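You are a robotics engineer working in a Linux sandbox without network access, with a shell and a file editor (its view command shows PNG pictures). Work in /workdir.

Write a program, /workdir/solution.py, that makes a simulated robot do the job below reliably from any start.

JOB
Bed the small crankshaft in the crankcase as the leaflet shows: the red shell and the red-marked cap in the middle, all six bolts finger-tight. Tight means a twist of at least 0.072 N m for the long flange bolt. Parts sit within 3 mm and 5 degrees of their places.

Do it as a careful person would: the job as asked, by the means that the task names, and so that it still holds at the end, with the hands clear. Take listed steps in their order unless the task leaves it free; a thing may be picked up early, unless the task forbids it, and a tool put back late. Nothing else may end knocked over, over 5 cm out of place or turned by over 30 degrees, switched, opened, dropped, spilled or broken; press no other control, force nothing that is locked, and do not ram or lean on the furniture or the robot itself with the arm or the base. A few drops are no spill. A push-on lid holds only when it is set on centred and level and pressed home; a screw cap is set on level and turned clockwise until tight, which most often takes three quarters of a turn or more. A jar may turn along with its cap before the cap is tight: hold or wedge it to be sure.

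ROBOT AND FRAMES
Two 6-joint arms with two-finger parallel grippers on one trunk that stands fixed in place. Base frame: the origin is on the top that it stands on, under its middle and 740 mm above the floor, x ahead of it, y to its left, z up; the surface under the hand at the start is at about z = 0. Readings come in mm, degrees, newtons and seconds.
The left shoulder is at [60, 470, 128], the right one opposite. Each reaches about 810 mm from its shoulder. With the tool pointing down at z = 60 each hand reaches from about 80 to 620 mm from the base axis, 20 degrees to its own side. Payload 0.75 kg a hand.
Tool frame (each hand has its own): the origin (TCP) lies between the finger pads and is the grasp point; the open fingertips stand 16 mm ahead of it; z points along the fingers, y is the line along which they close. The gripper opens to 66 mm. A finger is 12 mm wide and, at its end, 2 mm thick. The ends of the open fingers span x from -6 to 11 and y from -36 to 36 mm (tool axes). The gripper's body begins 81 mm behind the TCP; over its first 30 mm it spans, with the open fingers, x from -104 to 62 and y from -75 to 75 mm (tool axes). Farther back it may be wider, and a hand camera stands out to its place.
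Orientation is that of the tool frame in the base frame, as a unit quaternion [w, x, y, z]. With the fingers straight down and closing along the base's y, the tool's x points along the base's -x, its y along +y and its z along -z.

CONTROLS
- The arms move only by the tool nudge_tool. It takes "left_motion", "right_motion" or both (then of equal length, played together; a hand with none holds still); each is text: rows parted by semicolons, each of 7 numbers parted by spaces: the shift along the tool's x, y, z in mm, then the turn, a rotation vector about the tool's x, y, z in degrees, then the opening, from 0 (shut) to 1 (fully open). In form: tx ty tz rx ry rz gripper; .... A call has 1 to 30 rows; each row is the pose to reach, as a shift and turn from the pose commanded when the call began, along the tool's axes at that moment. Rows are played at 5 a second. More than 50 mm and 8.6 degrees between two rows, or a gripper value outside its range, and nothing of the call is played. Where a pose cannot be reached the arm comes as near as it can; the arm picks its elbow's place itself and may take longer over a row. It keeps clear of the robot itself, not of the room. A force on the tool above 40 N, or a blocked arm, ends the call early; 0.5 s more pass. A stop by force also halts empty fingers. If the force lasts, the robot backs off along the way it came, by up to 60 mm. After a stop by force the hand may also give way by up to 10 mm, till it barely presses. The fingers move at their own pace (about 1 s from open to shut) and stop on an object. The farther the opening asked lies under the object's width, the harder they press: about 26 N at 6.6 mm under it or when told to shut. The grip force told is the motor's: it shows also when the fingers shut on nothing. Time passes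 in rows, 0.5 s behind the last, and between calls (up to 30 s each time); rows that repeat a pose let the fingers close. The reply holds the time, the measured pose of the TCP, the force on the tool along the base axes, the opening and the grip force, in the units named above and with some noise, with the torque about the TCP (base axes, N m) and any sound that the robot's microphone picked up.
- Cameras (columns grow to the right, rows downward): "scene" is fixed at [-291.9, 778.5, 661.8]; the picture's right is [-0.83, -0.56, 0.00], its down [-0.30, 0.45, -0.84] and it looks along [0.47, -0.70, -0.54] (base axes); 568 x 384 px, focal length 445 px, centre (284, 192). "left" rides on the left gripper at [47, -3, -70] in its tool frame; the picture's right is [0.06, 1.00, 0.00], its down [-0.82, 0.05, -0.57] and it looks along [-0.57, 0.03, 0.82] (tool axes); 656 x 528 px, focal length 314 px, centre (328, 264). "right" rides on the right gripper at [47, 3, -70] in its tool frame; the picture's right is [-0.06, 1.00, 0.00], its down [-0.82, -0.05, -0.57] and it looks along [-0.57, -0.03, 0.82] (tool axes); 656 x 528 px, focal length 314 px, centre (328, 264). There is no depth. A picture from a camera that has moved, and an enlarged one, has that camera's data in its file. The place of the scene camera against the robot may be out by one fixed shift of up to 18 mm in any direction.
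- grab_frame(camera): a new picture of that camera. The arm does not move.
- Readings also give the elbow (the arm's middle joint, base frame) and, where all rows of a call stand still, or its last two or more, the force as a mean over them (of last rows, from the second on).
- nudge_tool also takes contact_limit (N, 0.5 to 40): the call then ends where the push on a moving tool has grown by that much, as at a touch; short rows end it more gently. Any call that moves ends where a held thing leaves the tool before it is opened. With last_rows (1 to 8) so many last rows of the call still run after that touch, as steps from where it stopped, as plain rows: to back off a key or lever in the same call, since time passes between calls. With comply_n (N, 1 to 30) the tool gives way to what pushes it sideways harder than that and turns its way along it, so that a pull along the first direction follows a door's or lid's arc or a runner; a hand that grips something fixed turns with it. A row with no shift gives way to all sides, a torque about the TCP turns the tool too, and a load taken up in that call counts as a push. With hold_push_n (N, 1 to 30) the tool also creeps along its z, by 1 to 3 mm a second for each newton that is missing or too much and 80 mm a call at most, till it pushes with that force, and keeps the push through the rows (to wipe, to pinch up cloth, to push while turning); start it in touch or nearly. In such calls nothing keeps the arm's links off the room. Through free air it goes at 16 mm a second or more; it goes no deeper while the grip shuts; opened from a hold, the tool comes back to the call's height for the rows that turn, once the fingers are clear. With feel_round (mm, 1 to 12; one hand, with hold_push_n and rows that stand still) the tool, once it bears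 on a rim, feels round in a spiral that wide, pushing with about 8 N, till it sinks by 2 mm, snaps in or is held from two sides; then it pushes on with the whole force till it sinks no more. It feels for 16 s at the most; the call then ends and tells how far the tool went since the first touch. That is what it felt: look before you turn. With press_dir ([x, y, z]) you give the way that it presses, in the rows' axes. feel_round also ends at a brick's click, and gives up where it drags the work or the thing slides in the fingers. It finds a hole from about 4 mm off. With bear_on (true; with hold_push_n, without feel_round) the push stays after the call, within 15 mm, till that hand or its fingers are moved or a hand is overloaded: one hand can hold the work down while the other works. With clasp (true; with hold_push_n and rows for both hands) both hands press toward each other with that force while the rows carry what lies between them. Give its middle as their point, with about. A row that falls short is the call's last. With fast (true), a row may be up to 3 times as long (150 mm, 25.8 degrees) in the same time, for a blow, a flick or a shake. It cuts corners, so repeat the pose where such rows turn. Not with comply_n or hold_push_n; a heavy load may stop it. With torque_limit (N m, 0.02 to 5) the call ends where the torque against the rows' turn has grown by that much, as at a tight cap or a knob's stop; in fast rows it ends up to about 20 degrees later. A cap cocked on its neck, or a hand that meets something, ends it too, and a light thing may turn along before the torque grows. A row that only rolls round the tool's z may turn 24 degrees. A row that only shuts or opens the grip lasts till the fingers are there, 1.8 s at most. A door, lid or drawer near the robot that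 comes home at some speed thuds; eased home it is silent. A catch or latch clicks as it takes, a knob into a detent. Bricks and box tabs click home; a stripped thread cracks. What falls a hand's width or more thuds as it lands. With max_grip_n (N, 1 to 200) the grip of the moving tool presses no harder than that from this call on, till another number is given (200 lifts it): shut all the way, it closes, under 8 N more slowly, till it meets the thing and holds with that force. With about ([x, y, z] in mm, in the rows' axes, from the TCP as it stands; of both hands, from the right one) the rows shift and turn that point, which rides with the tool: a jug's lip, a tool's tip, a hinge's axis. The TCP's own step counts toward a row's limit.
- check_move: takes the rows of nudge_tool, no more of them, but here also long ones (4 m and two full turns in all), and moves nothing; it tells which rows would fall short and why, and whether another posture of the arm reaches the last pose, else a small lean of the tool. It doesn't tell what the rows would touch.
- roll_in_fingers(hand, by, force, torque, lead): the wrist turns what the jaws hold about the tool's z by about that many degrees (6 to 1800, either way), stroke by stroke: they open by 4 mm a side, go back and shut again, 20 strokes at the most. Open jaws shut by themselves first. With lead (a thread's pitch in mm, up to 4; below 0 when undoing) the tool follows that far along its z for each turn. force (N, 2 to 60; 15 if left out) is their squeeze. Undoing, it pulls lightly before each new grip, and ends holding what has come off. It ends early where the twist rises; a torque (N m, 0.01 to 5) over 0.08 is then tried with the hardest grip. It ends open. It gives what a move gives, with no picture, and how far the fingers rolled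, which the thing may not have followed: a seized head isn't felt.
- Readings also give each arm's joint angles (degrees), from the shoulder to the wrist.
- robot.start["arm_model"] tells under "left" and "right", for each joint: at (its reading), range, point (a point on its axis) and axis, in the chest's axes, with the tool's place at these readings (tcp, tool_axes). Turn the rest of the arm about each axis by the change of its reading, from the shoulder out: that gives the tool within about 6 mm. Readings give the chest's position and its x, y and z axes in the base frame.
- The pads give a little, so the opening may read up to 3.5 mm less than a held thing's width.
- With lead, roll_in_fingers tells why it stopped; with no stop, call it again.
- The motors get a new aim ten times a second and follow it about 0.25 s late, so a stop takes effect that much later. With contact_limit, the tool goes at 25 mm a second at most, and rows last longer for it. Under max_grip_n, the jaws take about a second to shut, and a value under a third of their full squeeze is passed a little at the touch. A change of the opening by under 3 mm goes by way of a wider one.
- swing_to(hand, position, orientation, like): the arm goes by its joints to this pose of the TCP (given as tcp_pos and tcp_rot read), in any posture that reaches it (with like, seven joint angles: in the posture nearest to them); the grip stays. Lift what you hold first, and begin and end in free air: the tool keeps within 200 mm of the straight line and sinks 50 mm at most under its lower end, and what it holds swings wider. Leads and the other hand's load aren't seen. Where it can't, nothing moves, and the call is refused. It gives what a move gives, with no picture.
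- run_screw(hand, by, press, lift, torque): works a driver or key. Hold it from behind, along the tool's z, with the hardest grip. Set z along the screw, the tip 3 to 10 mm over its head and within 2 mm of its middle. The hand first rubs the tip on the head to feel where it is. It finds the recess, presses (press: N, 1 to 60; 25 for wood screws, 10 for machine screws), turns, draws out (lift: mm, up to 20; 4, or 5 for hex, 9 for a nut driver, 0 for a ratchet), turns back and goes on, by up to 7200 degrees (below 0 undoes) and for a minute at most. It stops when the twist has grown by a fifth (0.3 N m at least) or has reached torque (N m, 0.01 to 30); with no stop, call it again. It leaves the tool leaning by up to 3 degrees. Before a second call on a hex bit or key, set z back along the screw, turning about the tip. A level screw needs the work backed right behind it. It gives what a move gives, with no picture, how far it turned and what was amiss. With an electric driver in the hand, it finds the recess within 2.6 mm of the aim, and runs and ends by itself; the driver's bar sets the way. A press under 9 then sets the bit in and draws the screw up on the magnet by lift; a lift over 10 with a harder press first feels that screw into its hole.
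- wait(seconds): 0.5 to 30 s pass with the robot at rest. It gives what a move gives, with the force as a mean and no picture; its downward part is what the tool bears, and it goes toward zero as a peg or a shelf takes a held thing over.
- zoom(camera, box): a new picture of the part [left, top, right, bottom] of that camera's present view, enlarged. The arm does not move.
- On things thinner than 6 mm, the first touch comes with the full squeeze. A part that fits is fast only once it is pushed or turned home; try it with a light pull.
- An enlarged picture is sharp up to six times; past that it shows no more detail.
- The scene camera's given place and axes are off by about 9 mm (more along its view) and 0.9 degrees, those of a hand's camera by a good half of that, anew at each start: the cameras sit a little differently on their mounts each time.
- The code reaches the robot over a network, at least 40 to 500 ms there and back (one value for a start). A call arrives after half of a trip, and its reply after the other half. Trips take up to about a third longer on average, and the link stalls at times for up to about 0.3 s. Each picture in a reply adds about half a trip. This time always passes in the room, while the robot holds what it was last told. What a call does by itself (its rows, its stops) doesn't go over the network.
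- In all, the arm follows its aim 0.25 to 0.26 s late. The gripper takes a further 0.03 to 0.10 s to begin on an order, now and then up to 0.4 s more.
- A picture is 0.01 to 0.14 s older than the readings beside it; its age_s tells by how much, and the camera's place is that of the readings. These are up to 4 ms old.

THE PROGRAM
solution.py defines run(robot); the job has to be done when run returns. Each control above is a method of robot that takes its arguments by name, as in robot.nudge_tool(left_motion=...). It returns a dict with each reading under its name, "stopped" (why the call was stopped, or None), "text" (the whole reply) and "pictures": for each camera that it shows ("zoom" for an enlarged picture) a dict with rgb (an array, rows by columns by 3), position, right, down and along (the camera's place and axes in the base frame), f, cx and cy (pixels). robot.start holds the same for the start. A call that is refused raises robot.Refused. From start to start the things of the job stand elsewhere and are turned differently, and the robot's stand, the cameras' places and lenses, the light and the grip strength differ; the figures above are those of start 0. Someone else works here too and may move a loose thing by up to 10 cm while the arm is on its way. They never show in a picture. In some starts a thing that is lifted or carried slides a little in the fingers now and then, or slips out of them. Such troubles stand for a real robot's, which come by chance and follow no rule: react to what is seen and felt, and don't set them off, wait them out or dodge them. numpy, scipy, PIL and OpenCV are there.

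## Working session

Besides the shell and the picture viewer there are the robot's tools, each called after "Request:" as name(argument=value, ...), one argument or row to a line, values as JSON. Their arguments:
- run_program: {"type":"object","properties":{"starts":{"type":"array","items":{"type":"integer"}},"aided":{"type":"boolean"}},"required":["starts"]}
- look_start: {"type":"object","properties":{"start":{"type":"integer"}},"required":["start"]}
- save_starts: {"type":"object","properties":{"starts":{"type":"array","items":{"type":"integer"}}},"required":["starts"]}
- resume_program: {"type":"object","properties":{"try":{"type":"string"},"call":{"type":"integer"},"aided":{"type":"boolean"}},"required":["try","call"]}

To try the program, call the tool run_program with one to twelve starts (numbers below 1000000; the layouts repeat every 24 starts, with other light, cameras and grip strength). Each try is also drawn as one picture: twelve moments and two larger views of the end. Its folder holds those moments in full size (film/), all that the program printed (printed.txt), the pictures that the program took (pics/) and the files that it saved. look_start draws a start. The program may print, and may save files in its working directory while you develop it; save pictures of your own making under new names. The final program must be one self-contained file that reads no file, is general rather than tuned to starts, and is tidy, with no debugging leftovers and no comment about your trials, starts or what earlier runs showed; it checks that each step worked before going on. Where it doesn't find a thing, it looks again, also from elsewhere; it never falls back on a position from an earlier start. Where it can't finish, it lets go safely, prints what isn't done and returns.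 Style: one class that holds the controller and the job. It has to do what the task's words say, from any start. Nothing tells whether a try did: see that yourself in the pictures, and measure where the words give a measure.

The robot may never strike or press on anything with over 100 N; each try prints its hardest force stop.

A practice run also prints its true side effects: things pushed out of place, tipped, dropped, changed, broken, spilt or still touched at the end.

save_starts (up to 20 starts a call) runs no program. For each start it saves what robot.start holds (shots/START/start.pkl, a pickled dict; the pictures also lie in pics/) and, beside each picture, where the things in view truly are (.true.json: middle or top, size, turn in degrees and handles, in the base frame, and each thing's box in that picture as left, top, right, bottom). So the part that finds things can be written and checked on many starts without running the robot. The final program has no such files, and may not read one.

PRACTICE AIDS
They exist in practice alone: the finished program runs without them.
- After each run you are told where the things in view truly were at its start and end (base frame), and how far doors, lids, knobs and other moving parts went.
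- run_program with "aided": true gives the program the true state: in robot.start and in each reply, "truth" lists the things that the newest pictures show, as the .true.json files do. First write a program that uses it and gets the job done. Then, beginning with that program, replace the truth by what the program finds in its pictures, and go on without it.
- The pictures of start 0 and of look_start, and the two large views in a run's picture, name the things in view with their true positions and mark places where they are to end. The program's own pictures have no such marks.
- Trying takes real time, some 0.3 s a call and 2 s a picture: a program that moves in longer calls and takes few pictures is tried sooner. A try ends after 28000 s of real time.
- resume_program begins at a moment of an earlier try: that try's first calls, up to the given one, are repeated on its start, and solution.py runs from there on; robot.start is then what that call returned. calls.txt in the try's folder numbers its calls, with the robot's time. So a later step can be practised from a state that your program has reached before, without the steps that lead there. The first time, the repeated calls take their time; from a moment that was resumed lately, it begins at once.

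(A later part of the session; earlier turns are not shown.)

```bash
cd /workdir && cat src/p7_handling.py
```

```text
    def read_flywheel_end(self):
        """Turns the crankcase's frame so that the label's arrow points along -y; tells whether it was read."""
        for hand in sorted(HANDS, key=lambda hand: -SIDE[hand] * self.case[1, 3]):
            for side in (-1, 1):
                label = apply(self.case, (70.5 * side, 0, -62))
                self.travel(hand, pointing_down((label[0] + 15 * side, label[1] + 100 * SIDE[hand], 240), -90 * SIDE[hand]))
                arrow = read_label(self.look(hand, label + grid(X, Y, 60, 120)), label)
                if arrow > 0:
                    self.case = self.case @ turn(z=180)
                    self.case_views = [(by, joints, seen @ turn(z=180)) for by, joints, seen in self.case_views]
                if arrow:
                    return True
        return False

    # ------------------------------------------------------------ knowing where things are
    # A thing has a kind, a place and may be "in" a holder or the crankcase, at its "slot" there, or "held".

    def contents(self, thing):
        return [part for part in self.things if part["in"] is thing]

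    def set_place(self, thing, place):
        thing["place"] = place
        for part in self.contents(thing):
            part["place"] = place @ part["slot"]

    def add_thing(self, kind, place, holder=None, slot=None):
        self.things.append({"kind": kind, "place": place, "holder": holder, "in": holder, "slot": slot, "held": None})
        return self.things[-1]

    def model_of(self, thing):
        return combine([(SHAPES[thing["kind"]], np.eye(4))]
                       + [(SHAPES[part["kind"]], part["slot"]) for part in self.contents(thing)])

    def occluders(self, picture, skip=()):
        """The fingers and the things nearby, as they hide others in this picture."""
        seen = inv(picture["camera"])
        return [picture["fingers"]] + [
            (SHAPES[thing["kind"]], seen @ thing["place"]) for thing in self.things
            if all(thing is not other for other in skip) and np.linalg.norm((seen @ thing["place"])[:3, 3]) < 330]

    def fit(self, picture, model, guess, spread, reach, others):
        """Fits a model near a guess in the base frame; gives its pose and the share of edges found."""
        place, share, count = fit_model([(picture, others)], model, inv(picture["camera"]) @ guess, spread, reach)
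        return picture["camera"] @ place, share if count > 25 else 0.0

    def fit_case(self, picture):
        """The crankcase's pose as the hand that took this picture must reckon with it."""
        place, share = self.fit(picture, CASE, self.case, (3, 3, 1, 0.4, 0.4, 0.5), 2.5,
                                self.occluders(picture, [self.crankcase]))
        return place if share > 0.5 else self.case

    def fit_standing(self, picture, thing, half, yaws, height):
        """Searches round the place of a thing that stands level, its height known to about so many mm."""
        model, seen = self.model_of(thing), inv(picture["camera"])
        others = self.occluders(picture, [thing] + self.contents(thing))
        places = [seen @ upright(thing["place"]) @ turn(z=yaw) for yaw in yaws]
        found = sweep(picture, model, places, grid(seen[:3, 0], seen[:3, 1], half, 1.5), others, 1.5)
        fits = [self.fit(picture, model, picture["camera"] @ place, (3, 3, height, 0.1, 0.1, 4), 2.0, others)
                for _, place in found]
        return max(fits, key=lambda fit: fit[1], default=(thing["place"], 0.0))

    def fit_held(self, picture, part):
        """The pose in the tool's frame of the part in the fingers, where it may have slid or swung."""
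        model, seen = SHAPES[part["kind"]], inv(self.mount[picture["hand"]])
        others = [picture["fingers"]]
        unmoved = fit_model([(picture, others)], model, seen @ part["held"], (1, 0.1, 0.1, 0.1, 0.3, 0.3), 1.0)
        places = [seen @ pose(FINGERTIP) @ turn(y=angle) @ pose(-FINGERTIP) @ part["held"]
                  for angle in (0, -3, 3, -6, 6, -10, 10)]
        aside = 0.1 if part["kind"] == "bolt" else 1.0
        found = sweep(picture, model, places, grid(aside * seen[:3, 0], seen[:3, 2], 5, 1.0), others, 1.0)
        fits = [fit_model([(picture, others)], model, place, (2 * aside, 0.3 * aside, 2, 0.5 * aside, 3, 0.5), 1.5)
                for _, place in found]
        place, share = max([unmoved] + fits, key=lambda fit: fit[1] + 0.05 * (fit is unmoved))[:2]
        return inv(seen) @ place, share

    def spot(self, picture, thing, least=0.5):
        """Looks for a thing anywhere on the bench in this picture and notes its place; gives how well it shows."""
        kind = thing["kind"]
        others = [other["place"] for other in self.things if other is not thing and other["place"] is not None
                  and other["kind"] in FOOTPRINTS]
        if kind not in picture:
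            picture[kind] = scan(picture, self.model_of(thing), 180 if "cap" in kind else 360)
        for share, place in picture[kind]:
            if (share > least and all(np.linalg.norm((place - other)[:2, 3]) > 15 for other in others)
                    and ("cap" not in kind or is_marked(picture, place) == (kind == "wide cap"))):
                self.set_place(thing, upright(place))
                return share
        return 0.0

    def look_over(self, hand, x, y):
        self.travel(hand, pointing_down((x, y, 290)))
        return self.look(hand, [(x + ahead, y + aside, 0) for ahead in (-57, 153) for aside in (-190, 190)])

    def survey(self, things):
        """Looks over the bench till these things are found; gives those that were not."""
        shares = np.full(len(things), 0.48)
        for thing in things:
            thing["place"] = None
        rounds = (((0, 250), (130, 250), (260, 250)), ((260, 140), (140, 130), (-60, 230), (230, 380)))
        for stops in rounds:
            for hand, (x, y) in itertools.product(HANDS, stops):
                if (shares < 0.6).any():
                    picture = self.look_over(hand, x, y * SIDE[hand])
                    for index in np.flatnonzero(shares < 0.6):
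                        shares[index] = max(shares[index], self.spot(picture, things[index], shares[index]))
            if (shares > 0.55).all():
                break
        return [thing for thing in things if thing["place"] is None]

    def locate(self, hand, thing, tool):
        """Looks from above the tool's pose at a thing on the bench; tells whether it is still about there."""
        self.travel(hand, at_height(tool, TRAVEL_HEIGHT))
        corners = grid(FOOTPRINTS[thing["kind"]][0] * X, FOOTPRINTS[thing["kind"]][1] * Y, 1.3, 2.6)
        picture = self.look(hand, apply(thing["place"], np.vstack([corners, corners + 45 * Z])))
        place, share = self.fit_standing(picture, thing, 12, (-6, -3, 0, 3, 6), 1.5)
        if share > 0.52:
            self.set_place(thing, at_height(upright(place), place[2, 3] / 2))
            shells = [part for part in self.contents(thing) if "shell" in part["kind"]]
            if any(shell["kind"] == "red shell" for shell in shells):
                reddest = max(shells, key=lambda shell: redness(picture, apply(shell["place"], -15.2 * Z)))
                for shell in shells:
                    shell["kind"] = "red shell" if shell is reddest else "copper shell"
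            return True
        if not self.spot(self.look(hand), thing):
            if "cap" in thing["kind"]:
                self.recover(thing)
            elif self.survey([thing]):
                raise RuntimeError(f"the {thing['kind']} was not found")
        return False

    # ------------------------------------------------------------ taking parts

    def grasps(self, hand, part):
        """The tool's poses in which it can take the part, the handiest first."""
        spec = HANDLING[part["kind"]]
        options = [upright(part["place"]) @ gripping((0, 0, 0), yaw) @ inv(gripping((0, 0, 0))) @ gripping(spec["tips"])
                   for yaw in np.arange(0, 360, min(spec["period"], 180))]
        return sorted((tool for tool in options if within_reach(hand, tool)), key=lambda tool: tool[0, 0])

    def is_free(self, thing, place):
        """Whether a thing could stand here without touching another."""
        half_x, half_y = FOOTPRINTS[thing["kind"]]
        points = apply(place, grid(half_x * X, half_y * Y, 1, 0.1))
        others = [(other["kind"], other["place"]) for other in self.things
                  if other is not thing and other["in"] is None and other["kind"] in FOOTPRINTS]
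        return all((np.abs(apply(inv(where), points)[:, :2]) > np.add(FOOTPRINTS[kind], 4)).any(1).all()
                   for kind, where in others + [("mast", np.eye(4))])

    def handles(self, hand, holder):
        """Poses of the tool, and openings, in which it can slide a holder over the bench."""
        outward = unit((holder["place"][:3, 3] - SHOULDER[hand]) * (1, 1, 0))
        if holder["kind"] == "bolt holder":
            bolt = max(self.contents(holder), key=lambda bolt: bolt["place"][:3, 3] @ outward)
            return [(tool, 26) for tool in self.grasps(hand, bolt)]
        far = 52 * np.sign(outward @ holder["place"][:3, 1])
        return [(holder["place"] @ gripping((0, y, 12), yaw), 56) for y in (0, far) for yaw in (-90, 90)]

    def slide(self, hand, holder, goal):
        """Slides a holder over the bench to another place; tells whether it could be taken hold of."""
        motion = goal @ inv(holder["place"])
        for tool, gap in self.handles(hand, holder):
            if self.clear(hand, tool) and self.clear(hand, motion @ tool):
                self.travel(hand, shift(z=45) @ tool)
                self.set_fingers(hand, gap)
                self.sink(hand, tool, 30, 1.0)
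                self.move(hand, tool, 6)
                self.set_fingers(hand, 0)
                if self.gap(hand) > gap - 20:
                    self.move(hand, motion @ tool, 4)
                    self.settle(hand, motion @ tool, 2.0, 2.0, 2.0, 4)
                    holder.setdefault("home", holder["place"])
                    self.set_place(holder, goal)
                self.let_go(hand, gap, 50)
                return True
        return False

    def drag(self, hand, part):
        """Draws a loose part lengthwise away from the arm's own base, under the shut fingertips."""
        model = fallen_shape(part["kind"])
        core = apply(part["place"], model["core"])
        middle, axis = core.mean(0), np.linalg.svd((core - core.mean(0)) * (1, 1, 0))[2][0]
        ways = sorted((axis, -axis), key=lambda way: way @ (SHOULDER[hand] - middle))
        for way, lean in itertools.product(ways, (10, 20, 30)):
            column = middle + 0.9 * ((core - middle) @ way).max() * way + np.arange(45, -20, -0.5)[:, None] * Z
            top = column[inside(apply(inv(part["place"]), column), model["solids"]).argmax()]
            tool = pointing_down(top - Z, heading(top - SHOULDER[hand]), lean) @ pose(-FINGERTIP)
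            if not self.obstructed(core + 50 * way + 2 * Z, part).any() and self.clear(hand, tool):
                self.travel(hand, shift(z=45) @ tool)
                self.set_fingers(hand, 0)
                self.sink(hand, tool, 8, 0.7, 1.0)
                self.move(hand, tool, 2)
                self.bear(hand, -7)
                self.move(hand, pose(45 * way) @ tool, 3)
                self.let_go(hand, 0, 50)
                part["place"] = pose(45 * way) @ part["place"]
                return True
        return False

    def make_room(self, hand, part):
        """Moves a part, or its holder, away from the arm's own base till the fingers can get at it."""
        holder = part["in"]
        if holder is None:
            return self.drag(hand, part)
        outward = heading(part["place"][:3, 3] - SHOULDER[hand])
        yaws = (0, -20, 20) if holder["kind"] == "shell holder" else (0,)
        for length, yaw, swerve in itertools.product((15, 30, 45, 60, 75), yaws, (0, 20, -20, 40, -40)):
            step = rot(Z * (outward + swerve)) @ X
            halfway, nearly, goal = (pose(way * step) @ holder["place"] @ turn(z=yaw * share)
                                     for way, share in ((length / 2, 0.5), (length - 7, 1), (length, 1)))
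            if (self.is_free(holder, halfway) and self.is_free(holder, goal)
                    and any(self.clear(hand, nearly @ inv(holder["place"]) @ tool) for tool in self.grasps(hand, part))):
                return self.slide(hand, holder, goal)
        return False

    def put_back(self, holder):
        """Slides a holder back where it stood, if it had to be moved far."""
        hand, home = HANDS[int(holder["place"][1, 3] < 0)], holder.get("home", holder["place"])
        for _ in range(3):
            away = untwist(inv(home) @ holder["place"])
            if np.linalg.norm(away[:2]) < 25 and abs(away[5]) < 15:
                return
            if self.locate(hand, holder, pointing_down(holder["place"][:3, 3])) and self.is_free(holder, home):
                self.slide(hand, holder, at_height(home, holder["place"][2, 3]))

    def holds(self, hand, width):
        return abs(self.gap(hand) - width) < 2.5

    def sink(self, hand, target, height, across, angle=0.5, pace=4.0, tries=30):
        """Goes to a height above the target and comes to rest exactly there."""
        target = leaned(hand, shift(z=height) @ target)
        return self.move(hand, target, pace) and self.settle(hand, target, across, 1.0, angle, tries)

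    def take(self, hand, part):
        """Takes a part from the bench, its holder or the crankcase and lifts it; tells whether it is held."""
        spec, seated = HANDLING[part["kind"]], part["in"] is self.crankcase
        self.set_fingers(hand, FULL_GAP)
        if not seated and not self.locate(hand, part["in"] or part, self.grasps(hand, part)[0]):
            return False
        tool = next((tool for tool in self.grasps(hand, part) if self.clear(hand, tool)), None)
        if tool is None:
            if seated or not self.make_room(hand, part):
                raise RuntimeError(f"the {part['kind']} lies where the fingers cannot get at it")
            return False
        self.travel(hand, shift(z=18 if part["kind"] == "bolt" else 45) @ tool)
        picture = self.look(hand, apply(part["place"], grid(X, Y, 1, 2) * (100 if spec["weight"] > 5 else 50)))
        place, share = self.fit_standing(picture, part, 4, range(-30, 30, 10) if spec["period"] == 60 else (-3, 0, 3), 0.1)
        if share < 0.5:
            return False
        part["place"] = upright(place)
        tool = min(self.grasps(hand, part), key=lambda option: np.linalg.norm(pose_error(option, tool)[3:]))
        return self.grasp(hand, part, tool, spec["width"], spec["room"] if seated else 14)

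    def grasp(self, hand, part, tool, width, room):
        """Comes down on a part, shuts the fingers at this pose and lifts it; tells whether it is held."""
        self.set_fingers(hand, width + room)
        self.sink(hand, tool, 16, 0.6, 0.8, 8)
        self.move(hand, tool, 4)
        self.settle(hand, tool, 0.4, 0.5, 0.6)
        miss = untwist(inv(tool) @ self.tool(hand)) * (1, 0, 1, 0, 1, 0)
        held = inv(tool @ twist(miss)) @ part["place"]
        self.set_fingers(hand, 0)
        if not self.holds(hand, width):
            self.let_go(hand, width + room)
            return False
        part.update({"in": None, "slot": None, "held": held, "taken at": part["place"]})
        self.bear(hand, HANDLING[part["kind"]]["weight"])
        self.move(hand, leaned(hand, shift(z=42) @ tool), 5)
        return self.holds(hand, width)

    def let_go(self, hand, gap, rise=40):
        self.bear(hand, 0)
        self.set_fingers(hand, gap)
        self.move(hand, leaned(hand, shift(z=rise) @ self.tool(hand)), 8)
        self.set_fingers(hand, FULL_GAP)

    # ------------------------------------------------------------ setting parts in

    def approach(self, hand, part, seat, held):
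        """Whether the tool reaches a seat, and the seat turned, as the part allows, so that the tool stands handiest."""
        spec = HANDLING[part["kind"]]
        options = [(turned, shift(z=spec["hover"] - 5) @ self.case @ turned @ inv(held))
                   for turned in (seat @ turn(z=yaw) for yaw in range(0, 360, spec["period"]))]
        turned, tool = min(options, key=lambda option: option[1][0, 0] - 0.5 * within_reach(hand, option[1]))
        return "shell" in part["kind"] or within_reach(hand, tool), turned

    def sight(self, hand, part, seat):
        """Looks at the held part and the crankcase; gives the tool's pose that seats the part."""
        picture = self.look(hand)
        held, share = self.fit_held(picture, part)
        if share > 0.45:
            part["held"] = held
        part["place"] = picture["tool"] @ part["held"]
        return self.fit_case(picture) @ seat @ inv(part["held"])

    def lay_shell(self, hand, part, seat, target):
        """Lets the shell slip in from just above its saddle, then squeezes it flush with the saddle's wall."""
        width, saddle = HANDLING[part["kind"]]["width"], target @ part["held"]
        above = max(1.5, saddle[2, 3] - 15.3 - apply(target, FINGERTIP)[2])
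        self.sink(hand, target, above + 8, 0.35, pace=6)
        self.move(hand, leaned(hand, shift(z=above) @ target), 3)
        self.set_fingers(hand, width + 8)
        self.move(hand, leaned(hand, upright(saddle) @ gripping((0, 0, -20), 180 * (saddle[:3, 0] @ target[:3, 0] > 0))), 3)
        self.set_fingers(hand, 0)
        self.let_go(hand, width + 10, 48)
        return True

    def lay_crankshaft(self, hand, part, seat, target):
        self.sink(hand, target, 31, (0.5, 0.4), 0.3)
        self.move(hand, shift(z=10) @ target, 4)
        target = self.sight(hand, part, seat)
        for height in (6, 3):
            self.sink(hand, target, height, (0.15, 0.8), (0.4, 0.6, 0.15), 3)
        self.move(hand, shift(z=-2) @ target, 2)
        self.let_go(hand, 52, 45)
        return True

    def lay_cap(self, hand, part, seat, target):
        self.sink(hand, target, 30, (0.6, 0.4), 0.4)
        self.sink(hand, target, 7, (0.4, 0.3), 0.4)
        self.sink(hand, target, 2, (0.5, 0.25), 0.4, 2)
        self.move(hand, shift(z=-1) @ target, 2)
        self.bear(hand, -8)
        self.bear(hand, 0)
        self.settle(hand, at_height(target, self.tool(hand)[2, 3]), (0.8, 0.25), 1.5, 1.0, 6)
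        self.let_go(hand, HANDLING[part["kind"]]["width"] + 6)
        return True

    def feel_for_hole(self, hand, target):
        """Dips the held bolt into a hole near the target; gives the target that is right, or None."""
        for along, aside in ((0, 0), (1.5, 0), (-1.5, 0), (0, 1.3), (0, -1.3), (3, 0), (-3, 0)):
            trial = pose(along * unit(target[:3, 0] * (1, 1, 0)) + aside * target[:3, 1]) @ target
            self.sink(hand, trial, 34, 0.35, 0.35, tries=12)
            self.move(hand, shift(z=24) @ trial, 3)
            if self.tool(hand)[2, 3] < target[2, 3] + 28:
                return trial
        self.move(hand, leaned(hand, shift(z=39) @ target), 4)
        return None

    def lay_bolt(self, hand, part, seat, target):
        """Finds the hole, then lowers the bolt onto its thread."""
        target = self.feel_for_hole(hand, target)
        if target is None:
            return False
        self.move(hand, shift(z=7) @ target, 4)
        self.settle(hand, shift(z=7) @ target, 0.5, 1.5, 0.5, 4)
        self.move(hand, shift(z=0.5) @ target, 2)
        self.let_go(hand, 23, 20)
        return True

    def set_in(self, hand, part, seat):
        """Carries the held part to a seat (crankcase's frame), lowers it in and lets go; tells whether it did."""
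        spec, lay = HANDLING[part["kind"]], getattr(self, "lay_" + family(part["kind"]))
        seat = self.approach(hand, part, seat, part["held"])[1]
        for _ in range(3):
            self.travel(hand, shift(z=spec["hover"]) @ self.case @ seat @ inv(part["held"]))
            if not self.holds(hand, spec["width"]):
                return False
            if lay(hand, part, seat, self.sight(hand, part, seat)):
                part.update({"in": self.crankcase, "slot": seat, "held": None, "place": self.case @ seat})
                return True
        return False

    def inspect(self, hand, part):
        """Measures a part in the crankcase; gives its error (mm, degrees) in its slot, or None where it does not show."""
        rolls = [turn(y=angle) for angle in range(-40, 41, 10)]
        spread, starts = {"shell": ((0.2, 1, 0.2, 0.3, 8, 0.3), rolls),
                          "crankshaft": ((0.5, 1, 0.5, 0.3, 8, 0.3), rolls[2:-2]),
                          "cap": ((1, 1, 0.2, 0.5, 1, 1), [shift(z=height) for height in (0, 2, 4)]),
                          "bolt": ((0.5, 0.5, 0.5, 0.2, 0.2, 8), [shift(z=height) @ turn(z=angle) for angle in (-20, 0, 20)
                                                                 for height in (0, 2, 4, 6, -2)])}[family(part["kind"])]
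        for yaw in (None, -30, 5):
            if yaw is not None:
                self.travel(hand, gripping(apply(self.case @ part["slot"], 60 * Z), yaw * SIDE[hand]))
            picture = self.look(hand)
            seat, others = self.fit_case(picture) @ part["slot"], self.occluders(picture, [part])
            fits = [self.fit(picture, SHAPES[part["kind"]], seat @ start, spread, 1.5, others) for start in starts]
            place, share = max(fits, key=lambda fit: fit[1] - 0.02 * np.linalg.norm((fit[0] - seat)[:3, 3]))
            if share > 0.48:
                part["place"] = self.case @ part["slot"] @ inv(seat) @ place
                return untwist(inv(seat) @ place)
        return None

    def level(self, hand, part, roll):
        """Presses the raised side of a rolled shell or crankshaft down with the shut fingertips."""
        side = -np.sign(roll)
        point = (18.5 * side, 0, -0.3) if "shell" in part["kind"] else (15 * side, -33.5 * side, 12)
        target = gripping(apply(self.case @ part["slot"], point), wrap(heading(self.case[:3, 0]), 180))
        self.set_fingers(hand, 0)
        self.sink(hand, target, 22, 0.6, 0.8, 8)
        self.move(hand, leaned(hand, target), 2)
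        self.settle(hand, leaned(hand, target), 1.5, 0.5, 1.0, 8)
        self.let_go(hand, 0, 40)

    def sits(self, hand, part):
        """Whether a part lies right in its slot in the crankcase. Levels one that has rolled; seeks one that is gone."""
        most_roll = {"shell": 7, "crankshaft": 3}.get(family(part["kind"]))
        for tries_left in (3, 2, 1, 0):
            error = self.inspect(hand, part)
            if error is None:
                self.recover(part)
                return False
            if most_roll is None or abs(error[4]) < most_roll or not tries_left:
                return "shell" in part["kind"] or (np.abs(error[:5]) < (2, 2, 1.6, 3, 4)).all()
            self.level(hand, part, error[4])
```

```bash
cd /workdir && cat src/p6_control.py
```

```text
class Assembler:
    """Drives both arms through the job. Poses are true ones, in the base frame, unless called read."""

    def __init__(self, robot):
        self.robot = robot
        self.reading = robot.start
        self.aim = {hand: self.read_pose(hand) for hand in HANDS}
        self.opening = {hand: 1.0 for hand in HANDS}
        self.load = {hand: 0.0 for hand in HANDS}
        self.extra_push = {hand: np.zeros((2, 6)) for hand in HANDS}
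        self.offsets = {hand: np.zeros(6) for hand in HANDS}
        self.read_mount = {hand: inv(self.read_pose(hand)) @ camera_reading(robot.start["pictures"][hand])
                           for hand in HANDS}
        self.finger_mount, self.mount = dict(self.read_mount), dict(self.read_mount)
        self.plain_view = {hand: robot.start["pictures"][hand] for hand in HANDS}
        self.free_twist = {hand: [0.11] for hand in HANDS}
        self.case = None
        self.case_views = []
        self.things = []
        self.crankcase = None

    # ------------------------------------------------------------ readings

    def call(self, control, **arguments):
        reply = getattr(self.robot, control)(**arguments)
        if "left_tcp_pos" in reply:
            self.reading = reply
        return reply

    def read_pose(self, hand):
        w, x, y, z = self.reading[hand + "_tcp_rot"]
        return pose(self.reading[hand + "_tcp_pos"], Rotation.from_quat((x, y, z, w)).as_matrix())

    def read_joints(self, hand):
        """The joint readings, sharpened by the reading of the tool's pose."""
        joints = np.delete(self.reading[hand + "_joint angles"], 2) * JOINT_SIGNS[hand]
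        weights = np.array((0.4, 0.4, 0.4, 0.6, 0.6, 0.6))
        jacobian = tool_jacobian(hand, joints) * weights[:, None]
        error = pose_error(self.read_pose(hand), tool_pose(hand, joints)) * weights
        return joints + np.linalg.solve(jacobian.T @ jacobian + np.eye(6), jacobian.T @ error)

    def tool(self, hand):
        return tool_pose(hand, self.read_joints(hand) + self.offsets[hand])

    def gap(self, hand):
        return self.reading[hand + "_finger_gap"]

    # ------------------------------------------------------------ motion

    def play(self, hand, aims, **options):
        """Plays read poses as rows; tells whether all of them ran."""
        rows, last = [], self.aim[hand]
        for aim in aims:
            step = untwist(inv(last) @ aim)
            longest_turn = 8 if np.abs(step[:5]).max() > 1e-6 else 23
            count = int(max(np.linalg.norm(step[:3]) / 46, np.linalg.norm(step[3:]) / longest_turn)) + 1
            rows += [last @ twist(step * (index + 1) / count) for index in range(count)]
            last = aim
        while rows:
            steps = [untwist(inv(self.aim[hand]) @ row) for row in rows[:30]]
            count = next((index for index, step in enumerate(steps) if np.linalg.norm(step[3:]) > 156), len(steps))
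            reply = self.call("nudge_tool", **{hand + "_motion": as_rows(steps[:count], self.opening[hand])}, **options)
            if reply["stopped"] or "out of reach" in reply["text"]:
                joints = self.read_joints(hand)
                self.aim[hand] = tool_pose(hand, joints - sag_and_friction(hand, joints, self.load[hand])[0])
                return False
            self.aim[hand], rows = rows[count - 1], rows[count:]
        return True

    def aim_for(self, hand, joints, push=np.zeros(6)):
        """The read pose that holds the joints here, or pushes them (-1..1) just through their friction."""
        sag, friction = sag_and_friction(hand, joints, self.load[hand])
        backward, forward = self.extra_push[hand]
        return tool_pose(hand, joints - sag + (forward - backward) / 2 + push * (friction + (forward + backward) / 2))

    def move(self, hand, target, pace=22.0, **options):
        """Takes the tool along a straight line, at about pace mm a row."""
        start, here = self.tool(hand), self.read_joints(hand)
        there = joints_for(hand, target) - self.offsets[hand]
        count = int(max(np.linalg.norm(target[:3, 3] - start[:3, 3]) / pace, np.abs(there - here)[3:].max() / 6)) + 1
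        path = [here]
        for share in np.arange(1, count + 1) / count:
            share -= 0.7 * np.sin(2 * np.pi * share) / (2 * np.pi)
            between = tool_pose(hand, here + share * (there - here) + self.offsets[hand])
            between[:3, 3] = start[:3, 3] + share * (target[:3, 3] - start[:3, 3])
            path.append(joints_for(hand, between) - self.offsets[hand])
        pushes = np.tanh(np.diff(path, axis=0) * count / 0.08)
        aims = [self.aim_for(hand, joints, push) for joints, push in zip(path[1:], pushes)]
        return self.play(hand, [self.aim_for(hand, here, pushes[0])] + aims + [aims[-1], self.aim_for(hand, there)],
                         **options)

    def make_way(self, hand):
        other = HANDS[hand == "left"]
        if self.tool(other)[1, 3] * SIDE[other] < 270:
            self.park(other)

    def travel(self, hand, target):
        """Goes up, across and down to the target, with the other hand out of the way."""
        self.make_way(hand)
        here = self.tool(hand)
        stops = [target]
        if np.linalg.norm((target - here)[:2, 3]) > 8 or np.linalg.norm(pose_error(target, here)[3:]) > 15:
            stops = [at_height(stop, TRAVEL_HEIGHT) for stop in (here, target) if stop[2, 3] < TRAVEL_HEIGHT - 5] + stops
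        return all(self.move(hand, leaned(hand, stop)) for stop in stops)

    def park(self, hand):
        here = self.tool(hand)
        if here[2, 3] < TRAVEL_HEIGHT - 5:
            self.move(hand, leaned(hand, at_height(here, TRAVEL_HEIGHT)))
        self.move(hand, pointing_down((150, 300 * SIDE[hand], 240)))

    def clear(self, hand, target):
        """Whether the arm gets down to this pose without meeting the robot, by its readings and in truth."""
        if not within_reach(hand, target):
            return False
        self.make_way(hand)
        here, there = self.read_joints(hand), joints_for(hand, target)
        path = [at_height(tool_pose(hand, here + share * (there - here)), 215) for share in (0.33, 0.67, 1)]
        rows = [np.zeros(6)]
        for stop in [leaned(hand, stop) for stop in path] + [target, tool_pose(hand, there - self.offsets[hand])]:
            row = untwist(inv(self.aim[hand]) @ stop)
            other_way = row[3:] - 360 * unit(row[3:])
            row[3:] = min(row[3:], other_way, key=lambda vector: np.linalg.norm(vector - rows[-1][3:]))
            rows.append(row)
        return "fall short" not in self.call("check_move", **{hand + "_motion": as_rows(rows[1:], 1)})["text"]

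    def settle(self, hand, target, across=0.35, height=0.8, angle=0.5, tries=30):
        """Works the joints through their friction in short pulses until the tool rests at the target."""
        there = joints_for(hand, target) - self.offsets[hand]
        tolerance = np.r_[np.broadcast_to(across, 2), height, np.broadcast_to(angle, 3)]
        lever = np.abs(tool_jacobian(hand, there) / tolerance[:, None]).max(0)
        friction, learnt = sag_and_friction(hand, there, self.load[hand])[1], self.extra_push[hand]
        for _ in range(tries):
            if (np.abs(pose_error(target, self.tool(hand))) < tolerance).all():
                return True
            here = self.read_joints(hand)
            push = np.where(np.abs(there - here) * lever > 0.4, np.sign(there - here), 0)
            goal = np.where(push, there, here)
            pulse = self.aim_for(hand, goal, push)
            if not self.play(hand, [pulse, pulse, self.aim_for(hand, goal)]):
                break
            reached = self.read_joints(hand)
            short = np.clip(0.5 * (goal - reached) * push, -0.8 * friction, 0.4 * friction)
            short += 0.12 * friction * ((reached - here) * push < 0.03)
            self.extra_push[hand] = np.clip(self.extra_push[hand] + short * np.stack([push < 0, push > 0]),
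                                            -2 * friction, 2.5 * friction)
        self.extra_push[hand] = learnt
        return False

    def bear(self, hand, load):
        """Takes up a weight (N) where the tool stands; a negative one presses straight down."""
        here = self.read_joints(hand)
        aims = []
        for self.load[hand] in np.linspace(self.load[hand], load, 4)[1:]:
            aims.append(self.aim_for(hand, here))
        return self.play(hand, aims)

    def restore_aim(self, hand):
        """Gives the arm a known aim again, after a call that left it unknown. For free air only."""
        joints = self.read_joints(hand)
        aim = tool_pose(hand, joints - sag_and_friction(hand, joints, self.load[hand])[0])
        x, y, z, w = Rotation.from_matrix(aim[:3, :3]).as_quat()
        self.call("swing_to", hand=hand, position=aim[:3, 3].tolist(), orientation=[w, x, y, z],
                  like=list(self.reading[hand + "_joint angles"]))
        self.aim[hand], self.extra_push[hand] = aim, np.zeros((2, 6))

    def set_fingers(self, hand, gap, **options):
        self.opening[hand] = float(np.clip(gap / FULL_GAP, 0, 1))
        self.play(hand, [self.aim[hand]] * 3, **options)

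    # ------------------------------------------------------------ pictures

    def look(self, hand, points=None):
        """A picture from the resting hand, enlarged to hold the points; "camera" is its true pose."""
        self.call("wait", seconds=0.6)
        if points is None:
            picture = self.call("grab_frame", camera=hand)["pictures"][hand]
        else:
            plain = self.plain_view[hand]
            size = np.array(plain["rgb"].shape[1::-1], float)
            pixels = np.clip(project(plain, apply(inv(self.tool(hand) @ self.mount[hand]), points)), 0, size)
            half = size / 2 * np.clip((np.ptp(pixels, axis=0) / size).max(), 0.25, 1)
            centre = np.clip((pixels.min(0) + pixels.max(0)) / 2, half, size - half)
            frame = [int(edge) for edge in (*(centre - half), *(centre + half))]
            picture = self.call("zoom", camera=hand, box=frame)["pictures"]["zoom"]
        picture = dict(picture, hand=hand, gap=self.gap(hand))
        picture["joints"] = joints_for(hand, camera_reading(picture) @ inv(self.read_mount[hand]))
        self.orient(picture)
        return picture

    def orient(self, picture):
        hand = picture["hand"]
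        picture["tool"] = tool_pose(hand, picture["joints"] + self.offsets[hand])
        picture["camera"] = picture["tool"] @ self.mount[hand]
        picture["fingers"] = (finger_shape(picture["gap"])["hiders"], inv(self.mount[hand]))

    # ------------------------------------------------------------ calibration

    def find_fingers(self, hand):
        """Measures where the camera sits on the hand, from the fingers that it sees."""
        self.set_fingers(hand, 30)
        picture = self.look(hand, apply(self.tool(hand), [(22, y, z) for y in (-38, 38) for z in (-25, 55)]))
        fingers, nominal = finger_shape(picture["gap"]), inv(self.read_mount[hand])
        fits = [fit_model([(picture, ())], fingers, nominal @ pose(start), (5, 5, 7, 0.3, 0.3, 0.3), 4.0, nominal)
                for start in itertools.product((-6, 0, 6), (-6, 0, 6), (-9, 0, 9))]
        place, share = max(fits, key=lambda fit: fit[1])[:2]
        self.set_fingers(hand, FULL_GAP)
        if share > 0.7:
            self.finger_mount[hand] = self.mount[hand] = inv(place)
        return share > 0.7

    def learn_offsets(self):
        """Solves for the crankcase's pose and the errors of joints and mounts that explain all views of it."""
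        def unpack(unknown):
            errors = dict(zip(HANDS, unknown[4:].reshape(2, 12)))
            return (pose(unknown[:3], rot(Z * unknown[3])), {hand: errors[hand][:6] for hand in HANDS},
                    {hand: pose(FINGERTIP) @ twist(errors[hand][6:]) @ pose(-FINGERTIP) @ self.finger_mount[hand]
                     for hand in HANDS})

        def misfit(unknown):
            case, offsets, mount = unpack(unknown)
            errors = [untwist(inv(tool_pose(hand, joints + offsets[hand]) @ mount[hand] @ seen) @ case)
                      / (0.6, 0.6, 0.7, 0.2, 0.25, 0.15) for hand, joints, seen in self.case_views]
            spread = (0.7, 0.7, 0.7, 4, 4, 4, 0.5, 0.1, 0.7, 0.5, 0.5, 0.2)
            return np.r_[np.ravel(errors), (unknown[4:].reshape(2, 12) / spread).ravel(), (unknown[2] - CASE_HEIGHT) / 0.3]

        start = np.r_[self.case[:3, 3], heading(self.case[:3, 0]),
                      np.ravel([np.r_[self.offsets[hand], np.zeros(6)] for hand in HANDS])]
        self.case, self.offsets, self.mount = unpack(least_squares(misfit, start, loss="soft_l1", f_scale=2.0).x)

    def view_crankcase(self, hand, target):
        """Looks at the crankcase from this pose and learns from it; tells whether it was seen."""
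        self.move(hand, target)
        known = any(view[0] == hand for view in self.case_views)
        corners = [(x, y, 0) for x in (-75, 75) for y in (-95, 95)]
        picture = self.look(hand, apply(self.case, corners) if known else None)
        fit = None
        if known:
            fit = fit_model([(picture, [picture["fingers"]])], CASE, inv(picture["camera"]) @ self.case,
                            (5, 5, 5, 2, 2, 2), 5.0)
        if fit is None or fit[1] < 0.6 or fit[2] < 200:
            fit = find_crankcase(picture, picture["camera"], [picture["fingers"]])
        if fit is None:
            return False
        seen = fit[0]
        if (picture["camera"] @ seen)[:3, 0] @ (X if self.case is None else self.case[:3, 0]) < 0:
            seen = seen @ turn(z=180)
        if self.case is None:
            self.case = picture["camera"] @ seen
        self.case_views.append((hand, picture["joints"], seen))
        self.learn_offsets()
        return True

    def calibrate(self, hand):
        side = SIDE[hand]
        any(self.find_fingers(hand) for _ in range(3))
        stops = ((90, 150, 235, -30), (100, 100, 235, 0), (150, 200, 235, -70), (120, 60, 200, -20), (110, 150, 200, 0),
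                 (150, 120, 200, -80))
        if not any(self.view_crankcase(hand, pointing_down((x, y * side, z), yaw * side)) for x, y, z, yaw in stops):
            raise RuntimeError("the crankcase was not found")
        for x, y, z, yaw in ((-25, 70, 110, -30), (0, 90, 100, -80), (-35, 20, 100, 0), (-30, -20, 70, 35),
                             (0, 10, 65, 0), (35, 70, 90, -120)):
            target = pointing_down(self.case[:3, 3] + (x, y * side, z), yaw * side)
            while np.linalg.norm(to_wrist(hand, target)) > LONGEST_REACH - 15:
                target[1, 3] += 5 * side
            self.view_crankcase(hand, target)
        self.park(hand)
```

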